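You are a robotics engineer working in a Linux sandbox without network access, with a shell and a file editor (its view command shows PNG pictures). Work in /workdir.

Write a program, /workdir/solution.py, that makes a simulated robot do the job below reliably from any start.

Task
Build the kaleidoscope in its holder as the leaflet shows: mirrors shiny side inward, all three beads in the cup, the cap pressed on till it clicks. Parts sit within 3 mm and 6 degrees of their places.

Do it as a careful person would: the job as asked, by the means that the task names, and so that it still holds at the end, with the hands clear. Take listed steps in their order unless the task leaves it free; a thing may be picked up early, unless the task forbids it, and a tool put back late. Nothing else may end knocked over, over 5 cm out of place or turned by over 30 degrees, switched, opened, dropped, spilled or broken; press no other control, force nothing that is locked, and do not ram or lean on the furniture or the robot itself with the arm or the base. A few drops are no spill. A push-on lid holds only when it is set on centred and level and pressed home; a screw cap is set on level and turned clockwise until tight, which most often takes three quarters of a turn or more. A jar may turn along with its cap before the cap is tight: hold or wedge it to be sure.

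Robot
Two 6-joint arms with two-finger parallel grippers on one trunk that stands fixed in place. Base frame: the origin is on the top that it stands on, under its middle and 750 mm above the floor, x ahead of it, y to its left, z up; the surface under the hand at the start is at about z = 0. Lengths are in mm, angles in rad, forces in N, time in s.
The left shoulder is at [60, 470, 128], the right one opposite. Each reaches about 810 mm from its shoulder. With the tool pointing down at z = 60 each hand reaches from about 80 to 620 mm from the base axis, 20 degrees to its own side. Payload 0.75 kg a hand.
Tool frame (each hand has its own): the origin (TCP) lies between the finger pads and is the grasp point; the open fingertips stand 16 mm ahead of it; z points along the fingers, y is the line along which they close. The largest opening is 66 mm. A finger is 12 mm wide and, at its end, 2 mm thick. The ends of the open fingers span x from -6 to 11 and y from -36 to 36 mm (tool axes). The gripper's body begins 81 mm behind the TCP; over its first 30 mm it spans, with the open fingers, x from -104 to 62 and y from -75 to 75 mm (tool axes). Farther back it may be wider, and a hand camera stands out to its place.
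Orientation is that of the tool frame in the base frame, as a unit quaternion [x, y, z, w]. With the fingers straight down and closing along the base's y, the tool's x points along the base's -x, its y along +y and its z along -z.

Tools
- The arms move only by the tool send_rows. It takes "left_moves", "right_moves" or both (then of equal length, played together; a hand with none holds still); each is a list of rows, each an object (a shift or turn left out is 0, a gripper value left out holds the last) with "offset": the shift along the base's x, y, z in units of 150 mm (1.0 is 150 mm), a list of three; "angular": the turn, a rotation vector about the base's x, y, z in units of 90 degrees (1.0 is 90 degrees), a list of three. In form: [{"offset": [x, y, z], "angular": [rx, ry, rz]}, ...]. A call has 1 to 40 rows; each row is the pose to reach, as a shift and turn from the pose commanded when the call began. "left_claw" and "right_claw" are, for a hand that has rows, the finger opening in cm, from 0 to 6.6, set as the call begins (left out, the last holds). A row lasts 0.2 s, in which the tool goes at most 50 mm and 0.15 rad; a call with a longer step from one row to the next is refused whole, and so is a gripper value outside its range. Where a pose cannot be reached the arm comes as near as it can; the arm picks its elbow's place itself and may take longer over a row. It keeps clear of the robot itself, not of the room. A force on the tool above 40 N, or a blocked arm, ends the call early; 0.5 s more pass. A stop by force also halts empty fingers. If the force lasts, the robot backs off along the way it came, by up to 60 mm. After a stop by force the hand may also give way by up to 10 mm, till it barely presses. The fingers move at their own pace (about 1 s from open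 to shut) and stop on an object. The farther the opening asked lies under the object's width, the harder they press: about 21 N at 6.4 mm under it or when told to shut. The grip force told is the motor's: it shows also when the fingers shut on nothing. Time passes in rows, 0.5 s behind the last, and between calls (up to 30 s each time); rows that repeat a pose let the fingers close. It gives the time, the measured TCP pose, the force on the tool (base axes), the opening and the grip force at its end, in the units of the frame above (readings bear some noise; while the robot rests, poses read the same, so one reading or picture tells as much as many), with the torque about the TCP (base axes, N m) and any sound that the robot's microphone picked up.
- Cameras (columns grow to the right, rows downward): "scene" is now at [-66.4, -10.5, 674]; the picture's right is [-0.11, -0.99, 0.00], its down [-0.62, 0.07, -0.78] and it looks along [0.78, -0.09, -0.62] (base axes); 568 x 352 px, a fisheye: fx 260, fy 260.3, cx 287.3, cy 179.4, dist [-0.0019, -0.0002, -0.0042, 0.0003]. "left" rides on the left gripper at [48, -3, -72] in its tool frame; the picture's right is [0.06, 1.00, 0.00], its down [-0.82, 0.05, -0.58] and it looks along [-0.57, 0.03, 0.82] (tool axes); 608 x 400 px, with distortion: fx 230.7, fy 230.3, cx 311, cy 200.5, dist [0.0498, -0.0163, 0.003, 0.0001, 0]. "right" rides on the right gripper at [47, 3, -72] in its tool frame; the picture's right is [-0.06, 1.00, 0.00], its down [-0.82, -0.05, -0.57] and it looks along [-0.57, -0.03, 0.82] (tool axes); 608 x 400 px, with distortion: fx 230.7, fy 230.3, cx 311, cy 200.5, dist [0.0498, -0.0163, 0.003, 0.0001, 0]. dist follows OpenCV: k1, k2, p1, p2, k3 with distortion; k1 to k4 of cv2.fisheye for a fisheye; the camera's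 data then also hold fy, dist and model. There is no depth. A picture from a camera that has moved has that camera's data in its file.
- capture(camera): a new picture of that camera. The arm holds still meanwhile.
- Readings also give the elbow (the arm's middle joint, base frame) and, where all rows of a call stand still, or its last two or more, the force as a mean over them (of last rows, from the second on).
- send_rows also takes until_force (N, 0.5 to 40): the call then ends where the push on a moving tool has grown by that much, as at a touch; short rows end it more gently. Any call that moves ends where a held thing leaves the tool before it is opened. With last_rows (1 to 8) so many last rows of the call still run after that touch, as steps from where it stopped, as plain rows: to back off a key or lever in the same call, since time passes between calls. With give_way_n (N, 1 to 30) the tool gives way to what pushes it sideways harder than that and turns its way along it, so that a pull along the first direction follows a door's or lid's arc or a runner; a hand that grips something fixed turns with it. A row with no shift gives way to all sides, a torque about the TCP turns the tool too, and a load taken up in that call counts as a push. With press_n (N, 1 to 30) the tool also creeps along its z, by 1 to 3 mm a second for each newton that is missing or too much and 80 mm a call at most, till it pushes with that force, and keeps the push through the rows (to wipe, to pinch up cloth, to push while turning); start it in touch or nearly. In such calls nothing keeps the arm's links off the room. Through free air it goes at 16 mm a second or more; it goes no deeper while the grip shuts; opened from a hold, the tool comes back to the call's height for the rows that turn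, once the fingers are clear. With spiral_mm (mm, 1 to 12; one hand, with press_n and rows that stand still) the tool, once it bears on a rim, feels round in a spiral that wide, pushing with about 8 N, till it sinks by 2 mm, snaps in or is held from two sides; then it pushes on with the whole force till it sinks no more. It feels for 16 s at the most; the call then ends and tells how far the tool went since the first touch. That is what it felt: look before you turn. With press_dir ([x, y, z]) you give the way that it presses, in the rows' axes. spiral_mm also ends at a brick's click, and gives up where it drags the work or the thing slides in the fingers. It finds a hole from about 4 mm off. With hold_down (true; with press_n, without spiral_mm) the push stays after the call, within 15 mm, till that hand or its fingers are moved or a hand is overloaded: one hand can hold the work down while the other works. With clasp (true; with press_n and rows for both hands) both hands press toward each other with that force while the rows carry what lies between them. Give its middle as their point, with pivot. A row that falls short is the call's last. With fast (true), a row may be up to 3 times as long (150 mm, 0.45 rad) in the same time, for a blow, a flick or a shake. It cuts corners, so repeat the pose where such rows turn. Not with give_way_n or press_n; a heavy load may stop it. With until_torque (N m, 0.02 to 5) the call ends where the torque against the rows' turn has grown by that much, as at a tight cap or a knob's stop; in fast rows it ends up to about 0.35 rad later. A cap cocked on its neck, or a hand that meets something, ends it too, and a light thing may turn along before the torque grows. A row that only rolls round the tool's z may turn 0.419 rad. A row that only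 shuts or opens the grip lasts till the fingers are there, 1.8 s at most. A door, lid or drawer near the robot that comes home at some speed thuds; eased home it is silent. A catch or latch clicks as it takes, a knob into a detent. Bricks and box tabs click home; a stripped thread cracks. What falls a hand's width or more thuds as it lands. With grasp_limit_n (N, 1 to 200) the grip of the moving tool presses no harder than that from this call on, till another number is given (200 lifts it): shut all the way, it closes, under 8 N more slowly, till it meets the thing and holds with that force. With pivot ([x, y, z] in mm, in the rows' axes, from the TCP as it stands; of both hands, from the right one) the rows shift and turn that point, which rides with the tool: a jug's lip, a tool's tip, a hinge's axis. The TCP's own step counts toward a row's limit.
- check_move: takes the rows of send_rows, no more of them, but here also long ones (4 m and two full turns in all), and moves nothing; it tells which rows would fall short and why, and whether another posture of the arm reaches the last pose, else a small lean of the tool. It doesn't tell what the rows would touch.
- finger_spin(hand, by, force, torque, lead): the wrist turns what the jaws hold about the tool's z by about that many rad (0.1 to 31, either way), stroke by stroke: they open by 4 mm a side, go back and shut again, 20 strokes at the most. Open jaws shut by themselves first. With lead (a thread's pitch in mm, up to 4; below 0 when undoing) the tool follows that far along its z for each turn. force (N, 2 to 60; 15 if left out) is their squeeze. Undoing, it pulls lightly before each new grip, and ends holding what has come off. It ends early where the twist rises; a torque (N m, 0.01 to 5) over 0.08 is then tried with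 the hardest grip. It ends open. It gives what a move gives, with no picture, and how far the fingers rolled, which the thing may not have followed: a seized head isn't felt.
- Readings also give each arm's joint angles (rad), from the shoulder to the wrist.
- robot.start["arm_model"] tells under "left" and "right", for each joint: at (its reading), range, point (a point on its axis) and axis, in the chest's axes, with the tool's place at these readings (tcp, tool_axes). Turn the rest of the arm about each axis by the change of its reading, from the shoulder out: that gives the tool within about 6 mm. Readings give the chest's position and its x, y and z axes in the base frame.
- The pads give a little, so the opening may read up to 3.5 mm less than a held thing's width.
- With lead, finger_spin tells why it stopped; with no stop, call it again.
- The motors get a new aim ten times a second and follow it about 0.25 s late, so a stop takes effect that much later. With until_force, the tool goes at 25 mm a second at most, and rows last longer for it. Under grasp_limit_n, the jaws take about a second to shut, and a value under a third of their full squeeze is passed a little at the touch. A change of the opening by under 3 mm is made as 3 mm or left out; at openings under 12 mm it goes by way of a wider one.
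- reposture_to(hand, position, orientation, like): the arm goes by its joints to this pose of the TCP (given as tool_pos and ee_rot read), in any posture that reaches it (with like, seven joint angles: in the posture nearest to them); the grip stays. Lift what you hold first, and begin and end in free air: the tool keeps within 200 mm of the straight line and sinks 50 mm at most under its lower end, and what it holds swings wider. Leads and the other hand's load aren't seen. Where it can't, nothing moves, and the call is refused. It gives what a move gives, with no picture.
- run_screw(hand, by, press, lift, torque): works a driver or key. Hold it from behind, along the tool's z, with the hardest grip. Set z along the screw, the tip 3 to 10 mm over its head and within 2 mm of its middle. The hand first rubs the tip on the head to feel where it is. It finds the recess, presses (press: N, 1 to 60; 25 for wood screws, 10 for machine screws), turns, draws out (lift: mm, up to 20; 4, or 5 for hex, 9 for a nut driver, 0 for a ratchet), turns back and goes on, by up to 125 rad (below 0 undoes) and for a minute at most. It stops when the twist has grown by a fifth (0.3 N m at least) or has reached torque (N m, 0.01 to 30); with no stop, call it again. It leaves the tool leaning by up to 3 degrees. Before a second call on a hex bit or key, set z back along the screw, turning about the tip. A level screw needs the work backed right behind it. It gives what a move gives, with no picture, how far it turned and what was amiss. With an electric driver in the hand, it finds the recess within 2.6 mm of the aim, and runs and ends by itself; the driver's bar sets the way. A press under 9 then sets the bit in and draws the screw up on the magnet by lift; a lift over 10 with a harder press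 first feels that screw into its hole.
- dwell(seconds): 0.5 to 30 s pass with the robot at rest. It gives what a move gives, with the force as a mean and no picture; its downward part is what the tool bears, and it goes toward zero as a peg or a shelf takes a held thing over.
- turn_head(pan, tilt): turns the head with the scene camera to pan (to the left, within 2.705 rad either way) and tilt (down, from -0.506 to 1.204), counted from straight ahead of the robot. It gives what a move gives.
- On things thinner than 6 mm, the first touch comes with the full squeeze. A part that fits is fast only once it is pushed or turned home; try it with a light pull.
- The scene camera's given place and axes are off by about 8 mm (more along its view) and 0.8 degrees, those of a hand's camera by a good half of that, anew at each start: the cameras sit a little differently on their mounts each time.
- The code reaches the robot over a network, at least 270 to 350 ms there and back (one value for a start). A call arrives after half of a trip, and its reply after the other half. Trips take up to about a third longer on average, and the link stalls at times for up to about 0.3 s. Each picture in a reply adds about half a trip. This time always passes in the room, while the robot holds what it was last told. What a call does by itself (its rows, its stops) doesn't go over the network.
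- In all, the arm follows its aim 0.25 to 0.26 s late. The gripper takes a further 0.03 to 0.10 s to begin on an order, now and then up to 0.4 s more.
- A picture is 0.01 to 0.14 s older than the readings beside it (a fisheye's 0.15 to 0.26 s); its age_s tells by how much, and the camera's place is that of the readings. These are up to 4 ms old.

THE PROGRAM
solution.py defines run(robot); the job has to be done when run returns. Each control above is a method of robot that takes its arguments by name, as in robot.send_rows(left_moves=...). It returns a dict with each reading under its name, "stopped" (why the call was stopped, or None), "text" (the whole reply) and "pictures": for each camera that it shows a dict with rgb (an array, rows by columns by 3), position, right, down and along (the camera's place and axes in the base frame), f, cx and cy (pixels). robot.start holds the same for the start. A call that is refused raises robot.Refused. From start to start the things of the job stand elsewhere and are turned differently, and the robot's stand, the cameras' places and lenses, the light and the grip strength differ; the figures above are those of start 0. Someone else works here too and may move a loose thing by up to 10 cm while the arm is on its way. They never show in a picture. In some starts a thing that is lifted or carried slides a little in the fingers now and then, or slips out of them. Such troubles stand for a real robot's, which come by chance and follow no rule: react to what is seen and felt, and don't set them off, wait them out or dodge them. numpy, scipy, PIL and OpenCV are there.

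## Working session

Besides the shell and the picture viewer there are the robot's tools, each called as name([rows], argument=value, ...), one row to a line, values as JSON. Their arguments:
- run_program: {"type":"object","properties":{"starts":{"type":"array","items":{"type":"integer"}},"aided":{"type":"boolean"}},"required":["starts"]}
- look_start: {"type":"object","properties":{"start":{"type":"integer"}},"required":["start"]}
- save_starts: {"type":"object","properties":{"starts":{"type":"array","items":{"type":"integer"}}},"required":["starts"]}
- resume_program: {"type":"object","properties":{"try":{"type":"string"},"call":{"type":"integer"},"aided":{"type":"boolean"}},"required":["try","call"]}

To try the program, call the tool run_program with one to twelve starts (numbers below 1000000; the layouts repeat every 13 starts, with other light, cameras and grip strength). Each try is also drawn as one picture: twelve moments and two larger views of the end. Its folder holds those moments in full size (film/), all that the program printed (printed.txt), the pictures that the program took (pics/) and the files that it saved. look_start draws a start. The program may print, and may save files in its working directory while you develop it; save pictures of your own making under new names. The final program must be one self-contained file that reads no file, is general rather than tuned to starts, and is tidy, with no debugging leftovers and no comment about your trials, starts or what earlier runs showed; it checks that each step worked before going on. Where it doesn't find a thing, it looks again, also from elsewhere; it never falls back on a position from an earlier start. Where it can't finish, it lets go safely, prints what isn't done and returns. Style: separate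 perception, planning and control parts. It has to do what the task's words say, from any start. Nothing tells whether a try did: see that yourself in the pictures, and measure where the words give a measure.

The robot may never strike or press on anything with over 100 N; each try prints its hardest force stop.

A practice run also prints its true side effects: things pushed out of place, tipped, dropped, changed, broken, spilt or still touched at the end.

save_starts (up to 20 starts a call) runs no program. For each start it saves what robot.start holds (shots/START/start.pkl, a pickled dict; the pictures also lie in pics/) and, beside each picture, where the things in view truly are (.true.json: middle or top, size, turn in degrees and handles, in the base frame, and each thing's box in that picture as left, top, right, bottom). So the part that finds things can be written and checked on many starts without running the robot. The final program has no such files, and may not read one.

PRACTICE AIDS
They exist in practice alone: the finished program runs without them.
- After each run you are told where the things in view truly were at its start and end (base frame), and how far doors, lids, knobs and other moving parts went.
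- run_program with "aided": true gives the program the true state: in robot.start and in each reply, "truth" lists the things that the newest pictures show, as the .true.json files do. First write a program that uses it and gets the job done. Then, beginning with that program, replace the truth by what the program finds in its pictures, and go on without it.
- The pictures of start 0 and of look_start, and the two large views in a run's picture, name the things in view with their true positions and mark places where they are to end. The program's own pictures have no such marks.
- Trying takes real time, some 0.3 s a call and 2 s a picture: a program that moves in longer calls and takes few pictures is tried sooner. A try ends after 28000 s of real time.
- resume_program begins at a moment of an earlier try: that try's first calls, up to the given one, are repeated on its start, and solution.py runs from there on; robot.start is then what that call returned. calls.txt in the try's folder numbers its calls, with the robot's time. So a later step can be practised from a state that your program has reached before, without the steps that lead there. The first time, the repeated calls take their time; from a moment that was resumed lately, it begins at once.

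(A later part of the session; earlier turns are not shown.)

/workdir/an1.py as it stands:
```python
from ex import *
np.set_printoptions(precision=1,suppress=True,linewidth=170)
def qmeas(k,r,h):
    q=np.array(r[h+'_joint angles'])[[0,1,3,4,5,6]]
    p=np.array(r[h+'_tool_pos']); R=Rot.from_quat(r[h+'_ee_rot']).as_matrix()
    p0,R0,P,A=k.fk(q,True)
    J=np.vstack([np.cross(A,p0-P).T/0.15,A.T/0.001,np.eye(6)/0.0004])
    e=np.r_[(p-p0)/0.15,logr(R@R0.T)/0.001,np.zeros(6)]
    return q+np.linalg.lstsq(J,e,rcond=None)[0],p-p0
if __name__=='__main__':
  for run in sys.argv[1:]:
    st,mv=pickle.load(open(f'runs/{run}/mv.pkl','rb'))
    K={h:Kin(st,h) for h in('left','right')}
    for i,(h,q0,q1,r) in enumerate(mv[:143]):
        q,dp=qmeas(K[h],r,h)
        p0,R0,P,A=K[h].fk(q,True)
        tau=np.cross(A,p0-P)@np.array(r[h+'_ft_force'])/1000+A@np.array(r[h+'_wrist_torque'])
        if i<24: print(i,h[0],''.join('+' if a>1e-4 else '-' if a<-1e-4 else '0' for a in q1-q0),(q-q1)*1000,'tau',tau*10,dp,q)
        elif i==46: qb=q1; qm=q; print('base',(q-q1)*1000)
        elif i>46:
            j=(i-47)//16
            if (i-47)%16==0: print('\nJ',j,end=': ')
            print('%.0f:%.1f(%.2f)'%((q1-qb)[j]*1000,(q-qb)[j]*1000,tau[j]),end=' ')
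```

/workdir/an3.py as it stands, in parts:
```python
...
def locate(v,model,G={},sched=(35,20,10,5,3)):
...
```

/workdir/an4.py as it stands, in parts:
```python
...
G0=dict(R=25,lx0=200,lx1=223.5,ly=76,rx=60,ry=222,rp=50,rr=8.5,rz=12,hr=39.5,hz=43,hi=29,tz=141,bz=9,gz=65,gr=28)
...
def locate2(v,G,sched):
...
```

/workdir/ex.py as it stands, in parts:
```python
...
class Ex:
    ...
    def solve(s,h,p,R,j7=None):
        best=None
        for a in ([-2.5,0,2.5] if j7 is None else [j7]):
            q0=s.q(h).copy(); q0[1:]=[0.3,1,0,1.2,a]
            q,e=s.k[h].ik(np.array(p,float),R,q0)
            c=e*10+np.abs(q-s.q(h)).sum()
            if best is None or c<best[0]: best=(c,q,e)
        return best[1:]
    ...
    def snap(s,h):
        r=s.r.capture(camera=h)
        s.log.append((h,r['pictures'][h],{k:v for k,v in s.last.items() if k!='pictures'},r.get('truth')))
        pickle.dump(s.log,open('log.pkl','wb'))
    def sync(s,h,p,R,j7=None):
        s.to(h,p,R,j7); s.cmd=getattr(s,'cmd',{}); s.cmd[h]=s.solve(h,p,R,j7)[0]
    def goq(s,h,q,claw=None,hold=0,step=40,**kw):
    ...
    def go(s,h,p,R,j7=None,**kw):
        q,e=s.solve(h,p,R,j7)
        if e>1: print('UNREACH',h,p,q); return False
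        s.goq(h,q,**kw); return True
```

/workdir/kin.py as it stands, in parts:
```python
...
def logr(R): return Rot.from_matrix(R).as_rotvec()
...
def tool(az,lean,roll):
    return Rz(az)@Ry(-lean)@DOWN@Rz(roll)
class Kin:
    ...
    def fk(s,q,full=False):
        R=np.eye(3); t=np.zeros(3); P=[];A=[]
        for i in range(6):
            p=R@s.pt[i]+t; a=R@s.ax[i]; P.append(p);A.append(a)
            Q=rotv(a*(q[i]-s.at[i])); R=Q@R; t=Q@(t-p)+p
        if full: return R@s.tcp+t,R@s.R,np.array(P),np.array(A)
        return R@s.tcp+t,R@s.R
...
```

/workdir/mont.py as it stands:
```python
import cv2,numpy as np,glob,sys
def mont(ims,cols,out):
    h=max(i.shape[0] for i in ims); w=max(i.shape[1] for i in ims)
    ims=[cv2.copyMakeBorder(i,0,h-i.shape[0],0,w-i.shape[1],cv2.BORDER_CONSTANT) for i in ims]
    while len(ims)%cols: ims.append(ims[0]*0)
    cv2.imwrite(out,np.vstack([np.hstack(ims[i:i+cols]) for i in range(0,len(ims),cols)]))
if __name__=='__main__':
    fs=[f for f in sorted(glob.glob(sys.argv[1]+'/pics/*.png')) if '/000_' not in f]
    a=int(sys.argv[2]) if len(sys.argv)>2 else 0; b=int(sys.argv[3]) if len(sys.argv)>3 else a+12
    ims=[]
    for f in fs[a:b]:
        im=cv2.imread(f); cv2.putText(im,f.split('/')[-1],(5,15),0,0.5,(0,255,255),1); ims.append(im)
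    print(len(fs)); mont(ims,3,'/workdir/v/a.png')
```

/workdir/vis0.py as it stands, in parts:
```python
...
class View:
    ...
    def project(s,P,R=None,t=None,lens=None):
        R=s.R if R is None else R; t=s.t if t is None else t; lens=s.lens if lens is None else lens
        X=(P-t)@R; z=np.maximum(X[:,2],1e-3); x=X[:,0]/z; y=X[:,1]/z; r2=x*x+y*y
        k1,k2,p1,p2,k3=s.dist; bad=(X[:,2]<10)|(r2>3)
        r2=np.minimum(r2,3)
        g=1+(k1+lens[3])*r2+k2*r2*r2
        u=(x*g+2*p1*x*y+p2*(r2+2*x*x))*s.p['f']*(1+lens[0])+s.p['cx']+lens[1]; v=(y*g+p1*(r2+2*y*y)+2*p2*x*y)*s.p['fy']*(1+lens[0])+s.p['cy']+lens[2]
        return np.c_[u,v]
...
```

```bash
cd /workdir; cat > an5.py <<'E'
from an1 import *
from vis0 import lsq
np.set_printoptions(precision=2,suppress=True,linewidth=170)
out=pickle.load(open('poses.pkl','rb'))
for (run,h),L in out.items():
    st,mv=pickle.load(open(f'runs/{run}/mv.pkl','rb')); k=Kin(st,h)
    Q=np.array([qmeas(k,l[5],h)[0] for l in L])
    dq=np.vstack([np.zeros(6),np.diff(Q,axis=0)]); S=np.zeros_like(Q); s=np.zeros(6)
    for i in range(len(Q)):
        s=np.clip(s+dq[i]/0.01,-1,1); S[i]=s
    D=[]
    for (R,t,R0,t0,C,r),q in zip(L,Q):
        p,Rt,P,A=k.fk(q,True); J=np.vstack([np.cross(A,t0-P).T,A.T])
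        m=np.array([0,0,0.8,0.4,0.3,0.6]); com=np.vstack([P[1:],p]); com=(com+P)/2; m=np.array([0,.8,.5,.3,.2,.7])
        g=np.array([sum(m[b]*np.cross(com[b]-P[a],[0,0,-9.81e-3])@A[a] for b in range(a,6)) for a in range(6)])
        Rt=Rot.from_quat(r[h+'_ee_rot']).as_matrix()
        M=np.zeros((6,6)); M[:3,:3]=Rt; M[3:,3:]=Rt
        B=np.eye(6); B[:3,3:]=np.cross(np.eye(3),t0-P[1]).T
        D.append((np.r_[t-t0,logr(R@R0.T)],J,M,B,g,C))
    print(run,h)
    for name in('off','off+grav','off+grav+base','off+grav+base+back','all+scale'):
        rows=[];rhs=[];As=[]
        for (e,J,M,B,g,C),s,q in zip(D,S,Q):
            A=[J*0.03,M*np.array([3,3,3,.006,.006,.006])]
            if 'grav' in name or 'all' in name: A.append(J*g*0.01)
            if 'base' in name or 'all' in name: A.append(B*np.array([3,3,3,.01,.01,.01]))
            if 'back' in name or 'all' in name: A.append(J*s*0.01)
            if 'all' in name: A.append(J*np.sin(q)*0.01); A.append(J*np.cos(q)*0.01)
            A=np.hstack(A); W=np.linalg.cholesky(np.linalg.inv(C*2+np.diag([.3**2]*3+[.001**2]*3))).T
            rows.append(W@A); rhs.append(W@e); As.append(A)
        A=np.vstack(rows); x=np.linalg.solve(A.T@A+np.eye(A.shape[1]),A.T@np.concatenate(rhs))
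        res=np.array([d[0]-a@x for d,a in zip(D,As)]); good=np.array([np.trace(d[5][:3,:3])<1.5 for d in D])
        print('  ',name,good.sum(),'rms',res[good,:3].std(0),np.degrees(res[good,3:].std(0)))
        if name=='off+grav+base+back':
            print('      off deg',np.degrees(x[:6]*.03),'mount',x[6:9]*3,np.degrees(x[9:12]*.006),'\n      grav mrad/Nm',x[12:18]*10,'base',x[18:21]*3,np.degrees(x[21:24]*.01),'back mrad',x[24:30]*10)
    if h=='left' and run=='005_start0':
        for i in range(22,47): print(i,(Q[i]-Q[22])*1000,np.linalg.solve(D[i][1],D[i][0]-D[22][0])*1000, D[i][0][:3]-D[22][0][:3],np.degrees(D[i][0][3:]-D[22][0][3:]))
E
python3 an5.py
```

```text
005_start0 left
   off 47 rms [0.8  0.81 0.97] [0.08 0.12 0.11]
   off+grav 47 rms [0.5  0.88 0.49] [0.09 0.11 0.1 ]
   off+grav+base 47 rms [0.41 0.27 0.28] [0.04 0.05 0.07]
   off+grav+base+back 47 rms [0.4  0.25 0.28] [0.03 0.05 0.07]
      off deg [ 0.51  0.11 -0.5  -1.84 -2.01  0.28] mount [-4.07 -0.35 -1.79] [-0.15 -0.26  0.01] 
      grav mrad/Nm [ 0.    0.53  2.92  0.66 -2.11 -0.01] base [-6.35 -1.23  2.12] [ 0.14 -0.43 -0.06] back mrad [ 0.25  0.1   0.01 -0.04 -0.01  0.14]
   all+scale 47 rms [0.38 0.21 0.25] [0.03 0.06 0.07]
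22 [0. 0. 0. 0. 0. 0.] [-0. -0.  0. -0.  0.  0.] [0. 0. 0.] [0. 0. 0.]
23 [20.09  3.79  4.56  2.96 -1.61  8.64] [-0.36  0.7  -2.37  1.33  1.87 -0.95] [ 0.19 -0.09  0.34] [-0.02  0.04 -0.02]
24 [ 0.12  5.58  2.67  1.19 -8.48  7.18] [-0.24  0.17 -0.32  0.74  0.15 -1.05] [ 0.07 -0.01  0.01] [-0.    0.   -0.03]
25 [-33.35   6.11   2.83   7.9   -8.59   2.01] [ 0.22  1.42 -2.52 -1.05  1.49  0.18] [ 0.2  -0.28  0.05] [ 0.05 -0.02 -0.01]
26 [ -7.27   5.98   6.07   4.65 -13.37   6.78] [ 0.54  1.07 -2.3  -0.3   1.64  0.2 ] [-0.04 -0.39  0.13] [ 0.02  0.01 -0.02]
27 [-6.6  33.43  7.41  0.18 -5.73  7.18] [-0.36  0.41 -0.9   1.01  0.15 -2.12] [ 0.15 -0.08  0.12] [-0.   -0.03 -0.07]
28 [-6.96 28.89  5.87  1.04 -6.45  7.05] [ 0.4   1.   -1.7  -0.08  0.63 -0.96] [-0.01 -0.4   0.04] [ 0.02 -0.03 -0.07]
29 [-7.5   0.37  7.74 -0.47 -5.43  8.78] [ 0.31  0.59 -1.57 -0.56  1.32 -0.69] [-0.02 -0.23  0.17] [ 0.05 -0.03 -0.05]
30 [-6.58  1.44  6.09 -1.75 -8.59 10.16] [-0.29  1.8  -3.04  0.34  1.16 -0.97] [ 0.4  -0.28  0.06] [ 0.01 -0.01 -0.03]
31 [ -6.42   2.09  32.1    8.23 -11.29   2.98] [-0.4   0.91 -1.7   1.13  1.09 -1.81] [ 0.23 -0.12  0.04] [ 0.01  0.01 -0.06]
32 [-6.38  2.5  17.01  1.23 -6.65  7.  ] [-0.18  0.27  0.02  0.36 -0.74 -1.27] [ 0.1  -0.06 -0.08] [-0.   -0.04 -0.05]
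33 [-6.04  3.46 -9.47  1.32 -8.53  7.08] [ 0.28  0.79 -1.77 -0.85  1.04  0.31] [ 0.07 -0.21  0.16] [ 0.03 -0.03 -0.  ]
34 [-6.3   3.48  2.58  1.08 -8.6   8.89] [ 0.36  1.06 -2.42  0.03  1.15 -0.31] [ 0.04 -0.38  0.24] [-0.   -0.01 -0.03]
35 [-5.65  4.16  2.97 76.7  -6.46  8.96] [-0.36  1.06 -2.32 -1.81  1.72  2.64] [0.45 0.15 0.12] [0.03 0.02 0.12]
36 [-5.48  4.    4.56  9.57 -8.8   8.76] [ 0.03  1.61 -1.86 -0.13  0.27 -0.38] [ 0.26 -0.32 -0.21] [ 0.01 -0.02 -0.02]
37 [ -5.34   4.22   6.28 -70.51 -10.21   8.71] [ 0.43  0.75 -1.35  1.9   0.13 -3.19] [-0.18 -0.56  0.09] [-0.01 -0.02 -0.16]
38 [-5.09  4.52  6.08  1.18 -6.59  9.14] [ 0.19  0.71 -1.66 -0.47  0.99 -0.18] [ 0.07 -0.2   0.16] [ 0.02 -0.02 -0.02]
39 [-4.99  4.2   7.75  0.83 66.21  9.82] [-0.4   1.5  -2.13 -0.75 -0.08  1.04] [ 0.53 -0.07 -0.  ] [-0.02 -0.03  0.07]
40 [-5.12  5.23  7.58 -4.15 -5.45  9.94] [ 0.03  0.55 -0.76  0.16  0.45 -1.01] [ 0.04 -0.15 -0.05] [ 0.03 -0.01 -0.05]
41 [ -5.06   5.27   7.3   -0.29 -78.74   8.9 ] [ 1.02 -0.27  0.2  -0.68 -0.03  0.23] [-0.44 -0.35  0.09] [ 0.02 -0.03 -0.05]
42 [ -4.89   5.44   7.33   0.84 -13.7    9.9 ] [-0.01 -0.02  0.11  0.51 -0.24 -1.27] [-0.04 -0.07  0.  ] [ 0.   -0.02 -0.05]
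43 [-4.64  5.89  7.5   1.21 -8.87 80.17] [-0.33  0.98 -2.63  2.44  1.67 -3.04] [ 0.15 -0.3   0.31] [-0.02  0.02 -0.11]
44 [ -4.72   6.11   7.8    3.01 -10.71  11.93] [ 0.31  0.37 -1.24 -0.04  0.87 -0.39] [-0.07 -0.22  0.2 ] [ 0.01 -0.01 -0.04]
45 [ -4.74   6.11   8.21   5.    -5.2  -64.97] [-0.12  1.13 -2.26 -0.99  2.06  0.06] [ 0.26 -0.07  0.05] [ 0.08 -0.    0.  ]
46 [-4.52  6.1   7.92  3.15 -3.53  0.13] [-0.23  0.12  0.94  0.35 -1.73 -1.01] [ 0.1  -0.01 -0.26] [-0.02 -0.04 -0.03]
005_start0 right
   off 47 rms [0.49 0.38 0.64] [0.07 0.04 0.08]
   off+grav 47 rms [0.56 0.44 0.39] [0.08 0.06 0.06]
   off+grav+base 47 rms [0.24 0.32 0.27] [0.04 0.03 0.04]
   off+grav+base+back 47 rms [0.25 0.32 0.26] [0.04 0.03 0.04]
      off deg [ 0.33  0.09  0.13 -1.06  0.39  2.47] mount [ 6.5  -3.45 -2.38] [-0.19 -0.08  0.11] 
      grav mrad/Nm [ 0.    0.28  1.42 -0.47  0.05  0.01] base [3.09 0.84 2.78] [ 0.08 -0.32  0.04] back mrad [ 0.04  0.06 -0.01  0.02  0.07  0.29]
   all+scale 47 rms [0.22 0.33 0.25] [0.04 0.03 0.03]
005_start5 left
   off 47 rms [0.73 0.41 0.63] [0.06 0.1  0.07]
   off+grav 47 rms [0.59 0.42 0.49] [0.07 0.09 0.07]
   off+grav+base 47 rms [0.43 0.3  0.47] [0.04 0.08 0.05]
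   off+grav+base+back 47 rms [0.42 0.31 0.46] [0.04 0.08 0.05]
      off deg [ 1.06  0.19 -1.1  -3.72  0.04 -0.36] mount [ 4.79  1.39 -4.21] [0.09 0.41 0.02] 
      grav mrad/Nm [ 0.    0.52  3.8   3.96 -2.31  0.  ] base [-2.96 -2.37  3.44] [-0.03 -0.16 -0.12] back mrad [ 0.01  0.12  0.16  0.05 -0.11  0.12]
   all+scale 47 rms [0.41 0.28 0.44] [0.04 0.08 0.05]
005_start5 right
   off 47 rms [0.67 0.58 0.6 ] [0.06 0.06 0.06]
   off+grav 47 rms [0.73 0.6  0.52] [0.06 0.06 0.06]
   off+grav+base 47 rms [0.3 0.5 0.4] [0.04 0.04 0.06]
   off+grav+base+back 47 rms [0.3  0.49 0.36] [0.04 0.04 0.06]
      off deg [-0.62 -0.16 -0.25  2.51 -1.24 -5.34] mount [3.31 1.93 5.9 ] [ 0.04  0.47 -0.26] 
      grav mrad/Nm [ 0.   -0.07  2.96 -2.44 -2.59  0.02] base [-2.07 -3.86  2.63] [ 0.3   0.06 -0.07] back mrad [ 0.19  0.25 -0.02 -0.14  0.06  0.4 ]
   all+scale 47 rms [0.29 0.5  0.33] [0.04 0.05 0.05]
```

```bash
cd /workdir; cat > solution.py <<'E'
import sys; sys.path.insert(0,'/workdir')
from ex import *
def run(robot):
    e=Ex(robot)
    e.sync('right',[380,-330,280],tool(20,10,0))
    e.sync('left',[400,300,280],tool(-20,10,0))
    e.go('left',[540,240,200],tool(-25,35,160),-2.5)
    e.go('right',[580,-200,220],tool(25,35,160),2.5)
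    for w in(6.6,5,3.5,2,0.8,0):
        for h in('left','right'):
            e.goq(h,e.cmd[h],claw=w,hold=4); e.snap(h); print(h,w,e.last[h+'_grip_width'],e.last[h+'_finger_force'])
    for h in('left','right'): e.goq(h,e.cmd[h],claw=6.6,hold=4)
    e.go('left',[480,130,260],tool(-60,95,160),-2.5)
    for roll,w in((170,6.6),(125,6.6),(90,6.6),(45,6.6),(0,6.6),(0,3),(0,0),(-90,0),(-45,0)):
        e.go('right',[500,-80,215],tool(20,25,roll),roll/57,claw=w,hold=3); e.snap('left'); e.snap('right')
E
```

```text
(no output)
```

run_program(starts=[1])

```text
start 1: the program ran to its end; ended at 83 s after 57 calls; force stops 0; side effects: none; picture: runs/006_start1/film.png
truly, at the start (base frame, mm): mirror strip middle [459.0, -145.0, 67.0], turned 90.0 degrees; mirror strip middle [459.0, -205.0, 67.0], turned 90.0 degrees; mirror strip middle [459.0, -265.0, 67.0], turned 90.0 degrees; grip collar middle [566.0, -37.0, 20.0], turned -175.0 degrees; bead cup middle [389.0, -44.0, 27.0], turned 12.0 degrees; glass bead middle [504.0, 94.0, 17.0], turned -124.0 degrees; glass bead middle [621.0, 53.0, 17.0], turned -167.0 degrees; glass bead middle [617.0, 125.0, 17.0], turned 126.0 degrees; end cap middle [414.0, 299.0, 30.0], turned 10.0 degrees; kaleidoscope leaflet middle [212.0, 70.0, 133.0], turned 87.0 degrees; kaleidoscope tube middle [470.0, 25.0, 75.0], turned 90.0 degrees; kaleidoscope board middle [530.0, 25.0, 22.0], turned 90.0 degrees
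truly, at the end (base frame, mm): mirror strip middle [459.0, -145.0, 67.0], turned 90.0 degrees; mirror strip middle [459.0, -205.0, 67.0], turned 90.0 degrees; mirror strip middle [459.0, -265.0, 67.0], turned 90.0 degrees; grip collar middle [566.0, -37.0, 20.0], turned -175.0 degrees; bead cup middle [389.0, -44.0, 27.0], turned 12.0 degrees; glass bead middle [621.0, 53.0, 17.0], turned -167.0 degrees; glass bead middle [617.0, 125.0, 17.0], turned 126.0 degrees; end cap middle [414.0, 299.0, 30.0], turned 10.0 degrees; kaleidoscope tube middle [470.0, 25.0, 75.0], turned 90.0 degrees; kaleidoscope board middle [530.0, 25.0, 22.0], turned 90.0 degrees; kaleidoscope leaflet middle [212.0, 70.0, 133.0], turned 87.0 degrees
to right [380, -330, 280] [ 0.42 -0.14  1.56 -0.01  1.54  0.07] 0.0
    1.6 [382.1, -327.8, 272.1] [ 0.42 -0.12  1.56 -0.01  1.55  0.08] [6.6, 5.5, 4.7] None
to left [400, 300, 280] [ 0.48 -0.04  1.45 -0.02  1.55  0.12] 0.0
    3.2 [401.1, 297.4, 270.2] [ 0.48 -0.01  1.45 -0.02  1.56  0.13] [9.6, -5.1, 4.7] None
left 6.6 65.9 0.1
right 6.6 65.9 0.0
left 5 49.9 0.0
right 5 49.9 0.1
left 3.5 35.1 0.0
right 3.5 35.1 0.0
left 2 19.9 0.0
right 2 19.9 0.0
left 0.8 8.2 0.0
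right 0.8 8.2 0.0
left 0 0.0 21.1
right 0 0.0 21.0
UNREACH left [480, 130, 260] [ 0.48  0.18  1.98  2.34  0.86 -3.05]
UNREACH right [500, -80, 215] [ 0.79  0.58  0.82 -0.18  1.34  3.05]
```

```bash
cd /workdir; python3 mont.py runs/006_start1 0 12
```

```text
30
```

View /workdir/v/a.png

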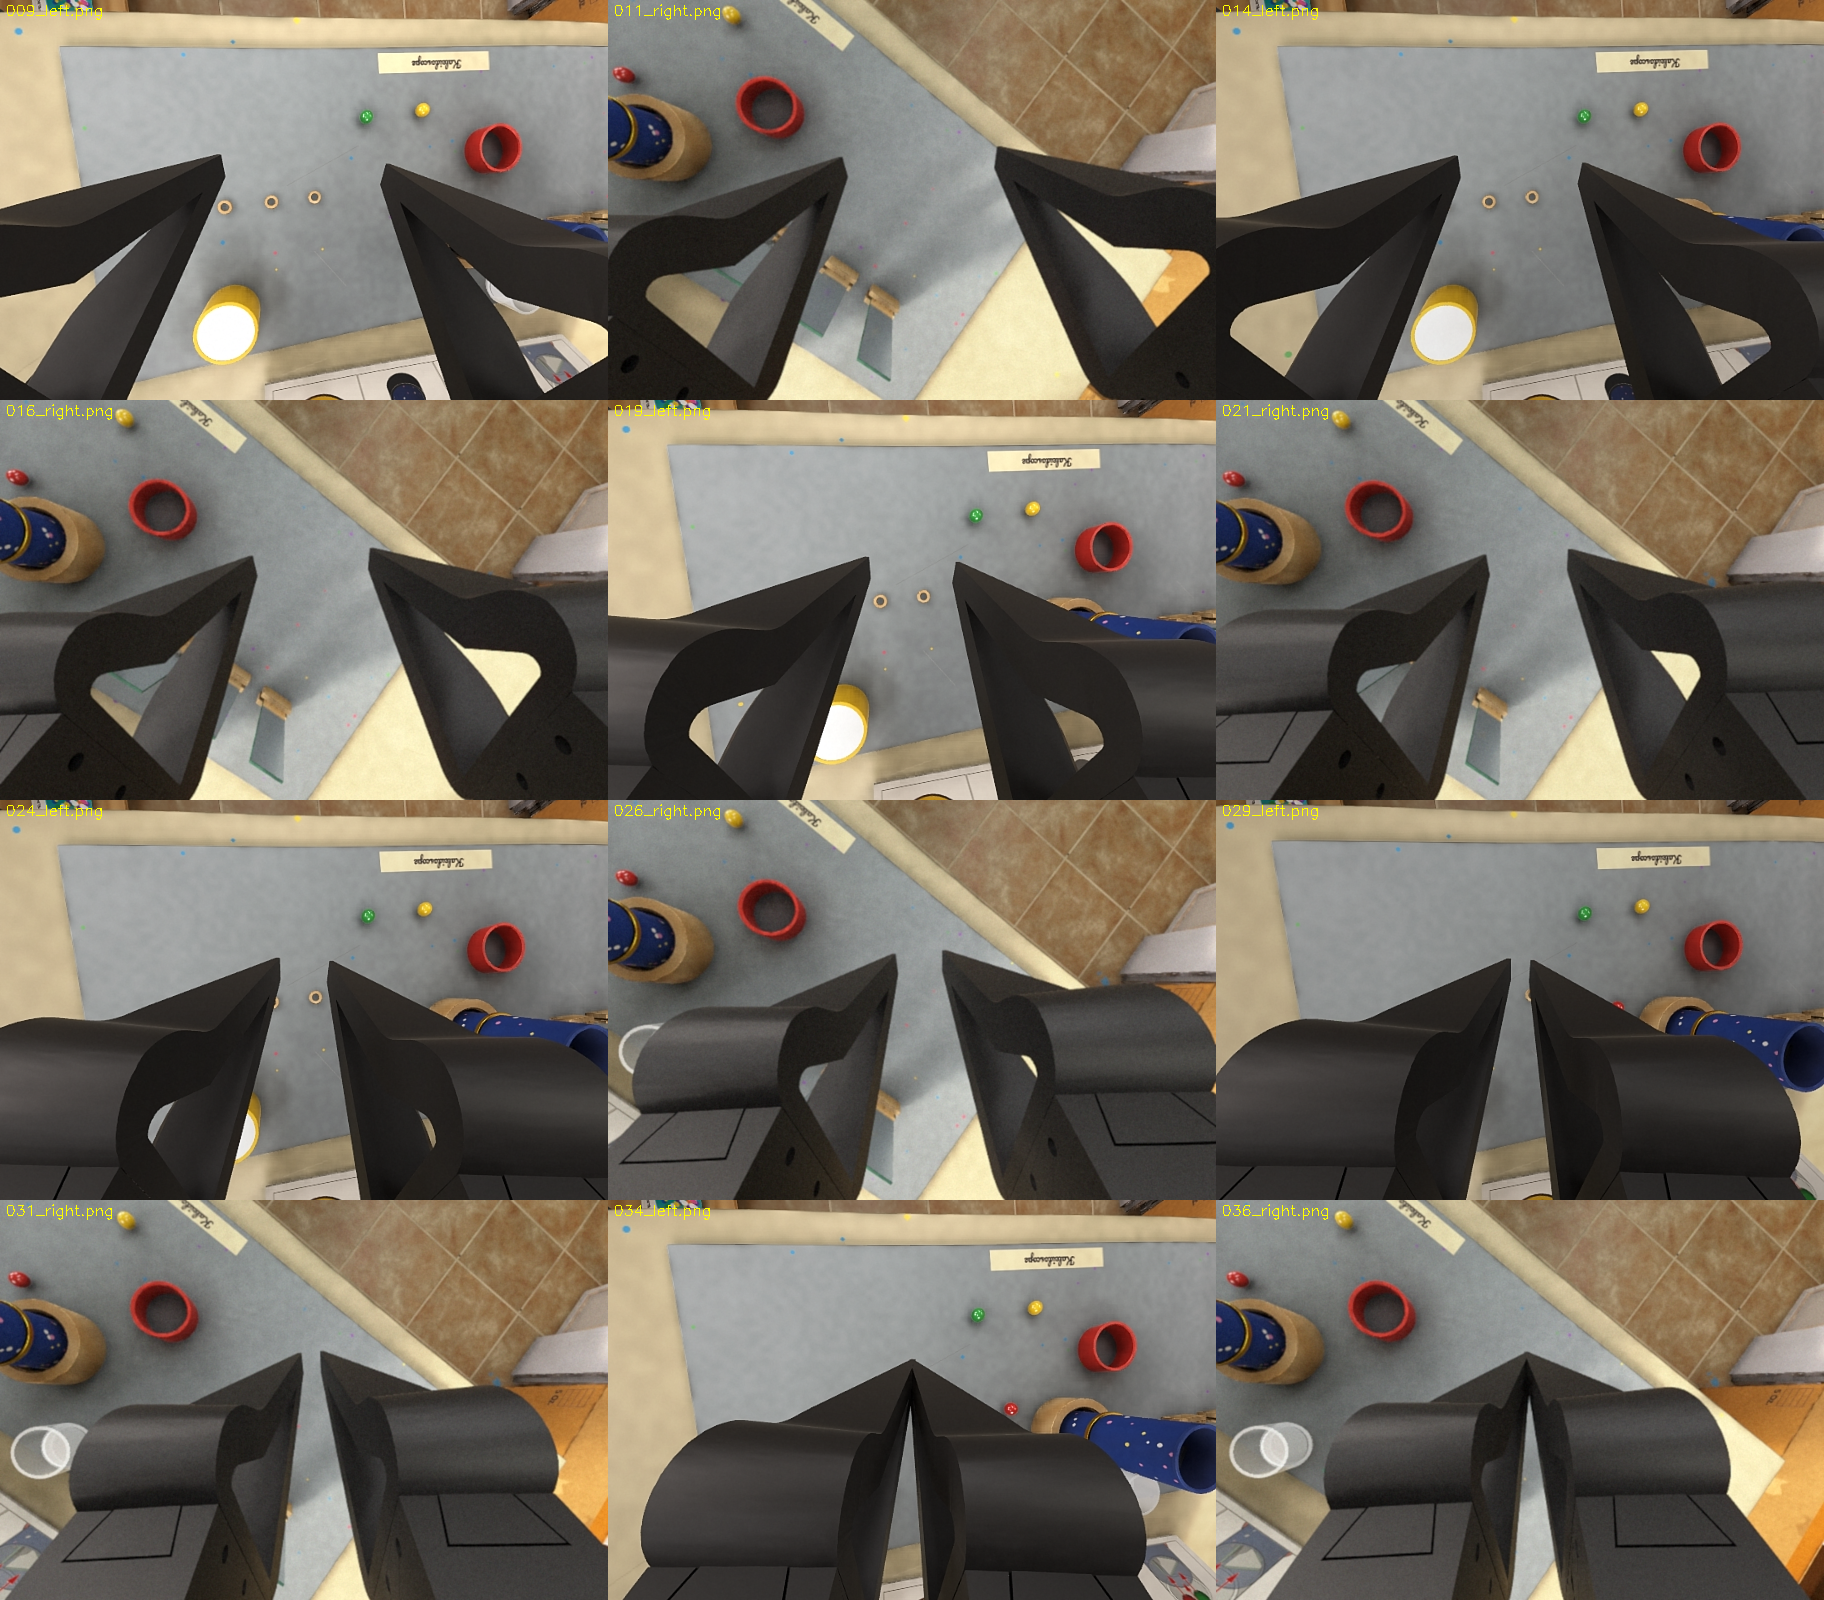

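```bash
cd /workdir; cat > solution.py <<'E'
import sys; sys.path.insert(0,'/workdir')
from ex import *
def run(robot):
    e=Ex(robot)
    e.sync('right',[380,-330,280],tool(20,10,0))
    e.sync('left',[400,300,280],tool(-20,10,0))
    for y,z in((250,260),(150,260)):
      e.go('left',[480,y,z],tool(-25,35,160),-2.5); e.snap('left')
      e.go('right',[480,-y,z],tool(25,35,150),2.5); e.snap('right')
    e.go('left',[420,200,290],tool(-60,40,0),0)
    e.go('left',[440,70,280],tool(-65,45,0),0)
    for roll,w in((150,6.6),(120,6.6),(80,6.6),(30,6.6),(-10,6.6),(-10,0),(-60,0),(-100,0),(-100,6.6)):
        e.go('right',[500,-110,215],tool(10,25,roll),roll/57,claw=w,hold=3); e.snap('left'); e.snap('right')
E
```

```text
(no output)
```

run_program(starts=[1], aided=true)

```text
start 1: the program ran to its end; ended at 55 s after 39 calls; force stops 0; side effects: none; picture: runs/007_start1/film.png
truly, at the start (base frame, mm): mirror strip middle [459.0, -145.0, 67.0], turned 90.0 degrees; mirror strip middle [459.0, -205.0, 67.0], turned 90.0 degrees; mirror strip middle [459.0, -265.0, 67.0], turned 90.0 degrees; grip collar middle [566.0, -37.0, 20.0], turned -175.0 degrees; bead cup middle [389.0, -44.0, 27.0], turned 12.0 degrees; glass bead middle [504.0, 94.0, 17.0], turned -124.0 degrees; glass bead middle [621.0, 53.0, 17.0], turned -167.0 degrees; glass bead middle [617.0, 125.0, 17.0], turned 126.0 degrees; end cap middle [414.0, 299.0, 30.0], turned 10.0 degrees; kaleidoscope leaflet middle [212.0, 70.0, 133.0], turned 87.0 degrees; kaleidoscope tube middle [470.0, 25.0, 75.0], turned 90.0 degrees; kaleidoscope board middle [530.0, 25.0, 22.0], turned 90.0 degrees
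truly, at the end (base frame, mm): mirror strip middle [459.0, -145.0, 67.0], turned 90.0 degrees; mirror strip middle [459.0, -205.0, 67.0], turned 90.0 degrees; mirror strip middle [459.0, -265.0, 67.0], turned 90.0 degrees; grip collar middle [566.0, -37.0, 20.0], turned -175.0 degrees; bead cup middle [389.0, -44.0, 27.0], turned 12.0 degrees; glass bead middle [504.0, 94.0, 17.0], turned -124.0 degrees; glass bead middle [621.0, 53.0, 17.0], turned -167.0 degrees; glass bead middle [617.0, 125.0, 17.0], turned 126.0 degrees; end cap middle [414.0, 299.0, 30.0], turned 10.0 degrees; kaleidoscope tube middle [470.0, 25.0, 75.0], turned 90.0 degrees; kaleidoscope board middle [530.0, 25.0, 22.0], turned 90.0 degrees; kaleidoscope leaflet middle [212.0, 70.0, 133.0], turned 87.0 degrees
to right [380, -330, 280] [ 0.42 -0.14  1.56 -0.01  1.54  0.07] 0.0
    1.6 [381.9, -328.3, 272.2] [ 0.42 -0.12  1.57 -0.01  1.54  0.08] [6.4, 5.6, 4.7] None
to left [400, 300, 280] [ 0.48 -0.04  1.45 -0.02  1.55  0.12] 0.0
    3.2 [401.5, 297.4, 270.4] [ 0.48 -0.01  1.45 -0.02  1.56  0.13] [9.6, -5.2, 4.8] None
UNREACH right [500, -110, 215] [ 0.77  0.51  0.94 -0.25  1.33  3.05]
```

```bash
cd /workdir; python3 -c "
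import cv2,glob,numpy as np
from mont import mont
fs=sorted(glob.glob('runs/007_start1/pics/*_left.png'))[3:]
mont([cv2.resize((255*(cv2.imread(f)[:300,140:460]/255.)**.65).astype(np.uint8),None,fx=1.7,fy=1.7,interpolation=cv2.INTER_CUBIC) for f in fs],3,'v/a.png')"
```

```text
(no output)
```

View /workdir/v/a.png

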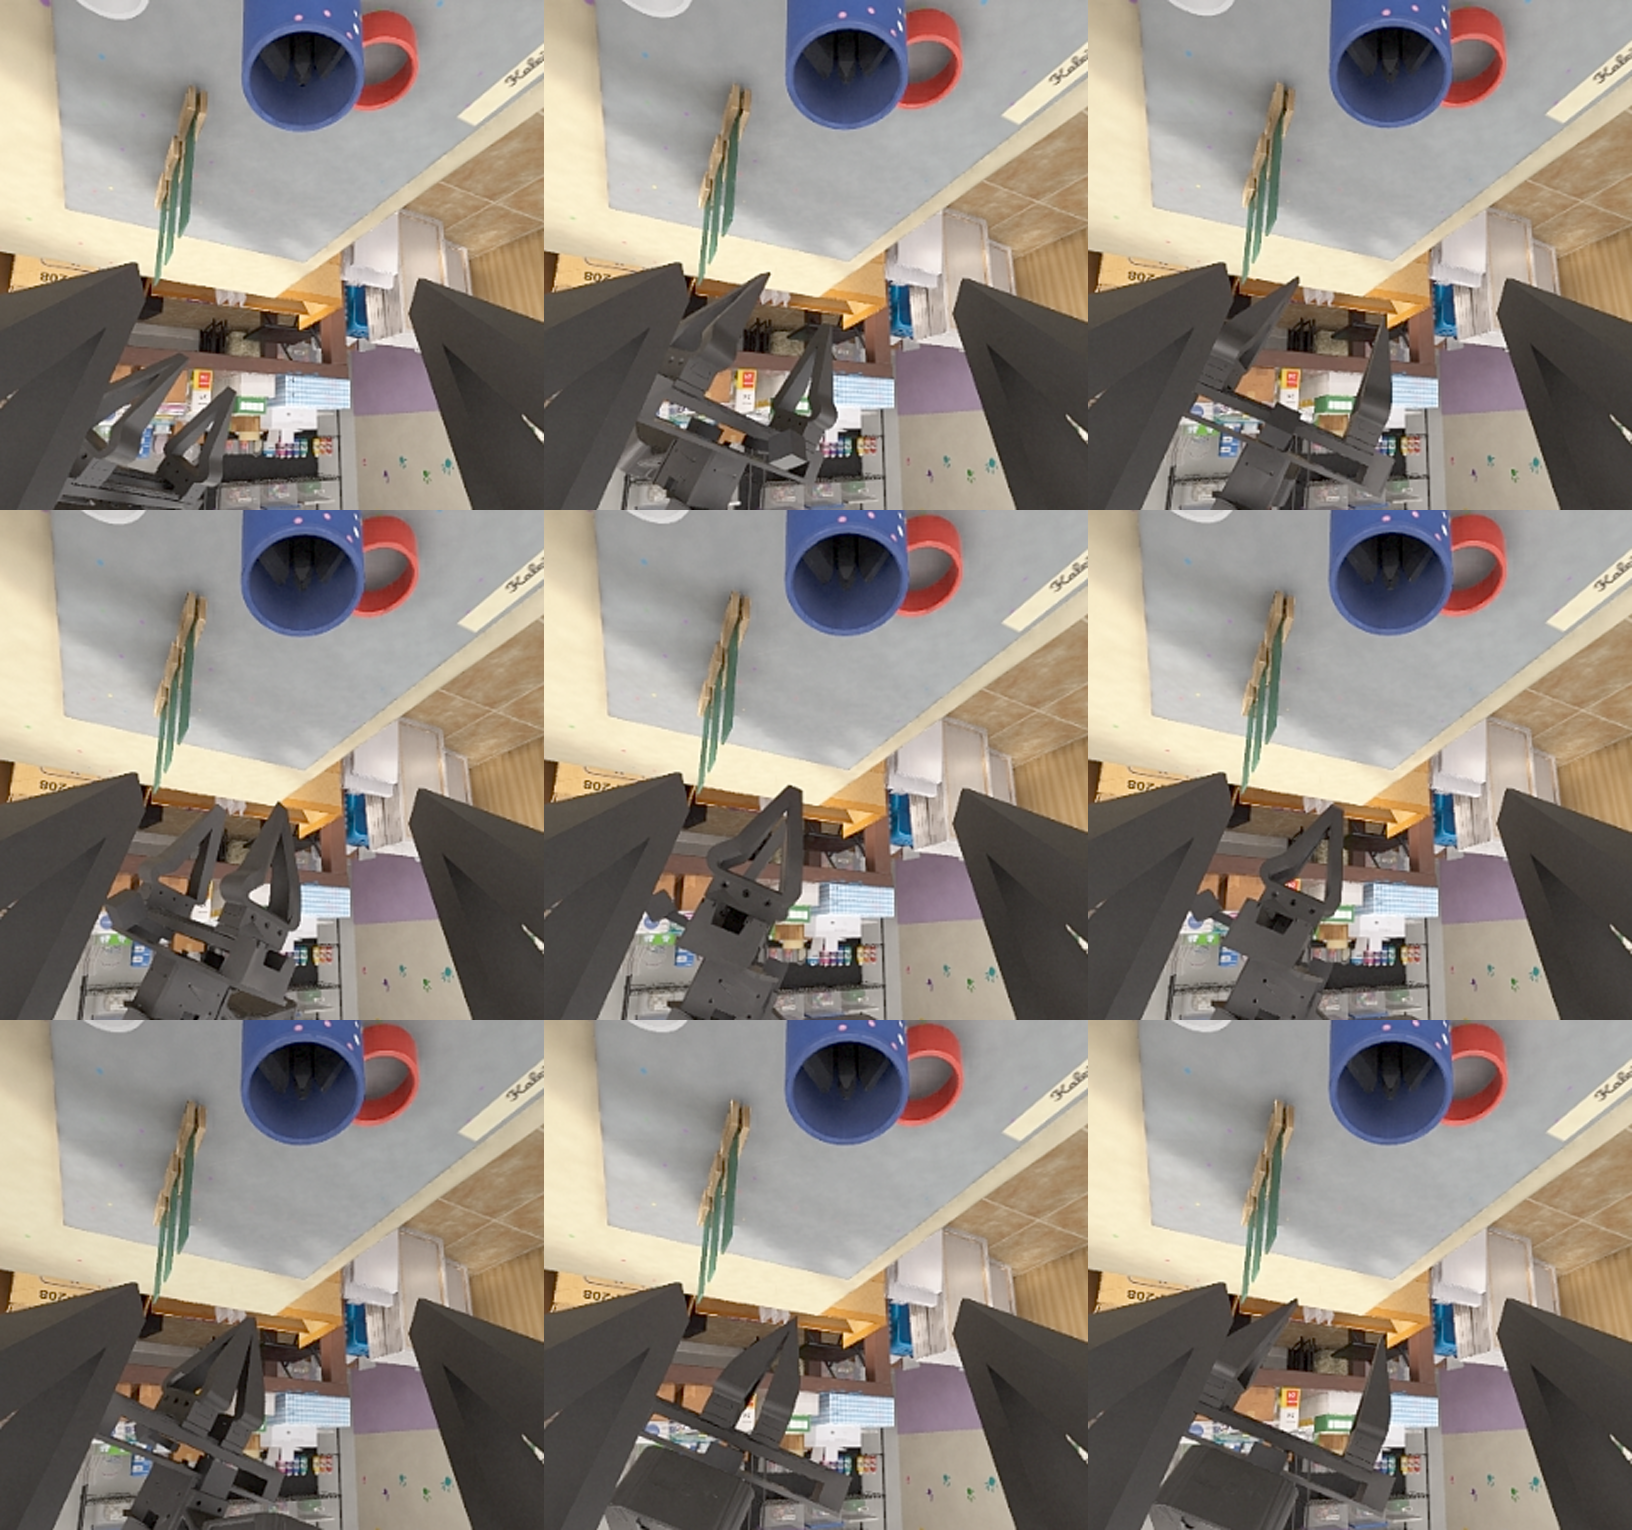

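```bash
cd /workdir; cat > an6.py <<'E'
from an4 import *
from mont import mont
G0.update(lx0=199.7,lx1=223.3,ry=220.3,rr=7.3,rz=12,hr=40)
log=pickle.load(open('runs/004_start0/log.pkl','rb')); vs=[]
for h,p,r,_ in log[1:9]:
    v=View(p); locate(v,model); locate2(v,G0,(6,4,3,2)); vs.append(v); print(v.t-O,np.sqrt(np.diag(v.C))[:3])
ims=[]
for z in(125,122,119,116,113,110):
    xs,ys=np.meshgrid(np.arange(-26,26,.1),np.arange(-26,26,.1)); P=np.c_[-ys.ravel(),-xs.ravel(),z+0*xs.ravel()]+O
    t=np.mean([cv2.remap(v.rgb/v.ref*140,v.project(P).reshape(*xs.shape,2).astype(np.float32),None,cv2.INTER_CUBIC) for v in vs[1:7]],0)
    im=(255*(t[...,::-1]/60).clip(0,1)**.8).astype(np.uint8).copy()
    for k in range(-25,26,5):
        for m in range(-25,26,5): cv2.circle(im,(260+k*10,260+m*10),1,(0,0,255),-1)
    cv2.putText(im,str(z),(5,20),0,.7,(0,0,0),2); ims.append(im)
mont(ims,3,'v/a.png')
E
python3 an6.py
```

```text
[ -0.56  10.66 333.86] [0.14 0.1  0.1 ]
[  0.41   7.83 264.95] [0.08 0.06 0.08]
[ -1.     9.24 241.14] [0.06 0.05 0.06]
[ 14.5    8.97 242.82] [0.06 0.05 0.06]
[  1.62  13.38 233.27] [0.09 0.08 0.1 ]
[ -2.57  25.29 234.53] [0.06 0.08 0.07]
[  5.99   4.08 241.23] [0.1  0.07 0.12]
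[-30.84  28.36 254.94] [0.08 0.07 0.11]
```

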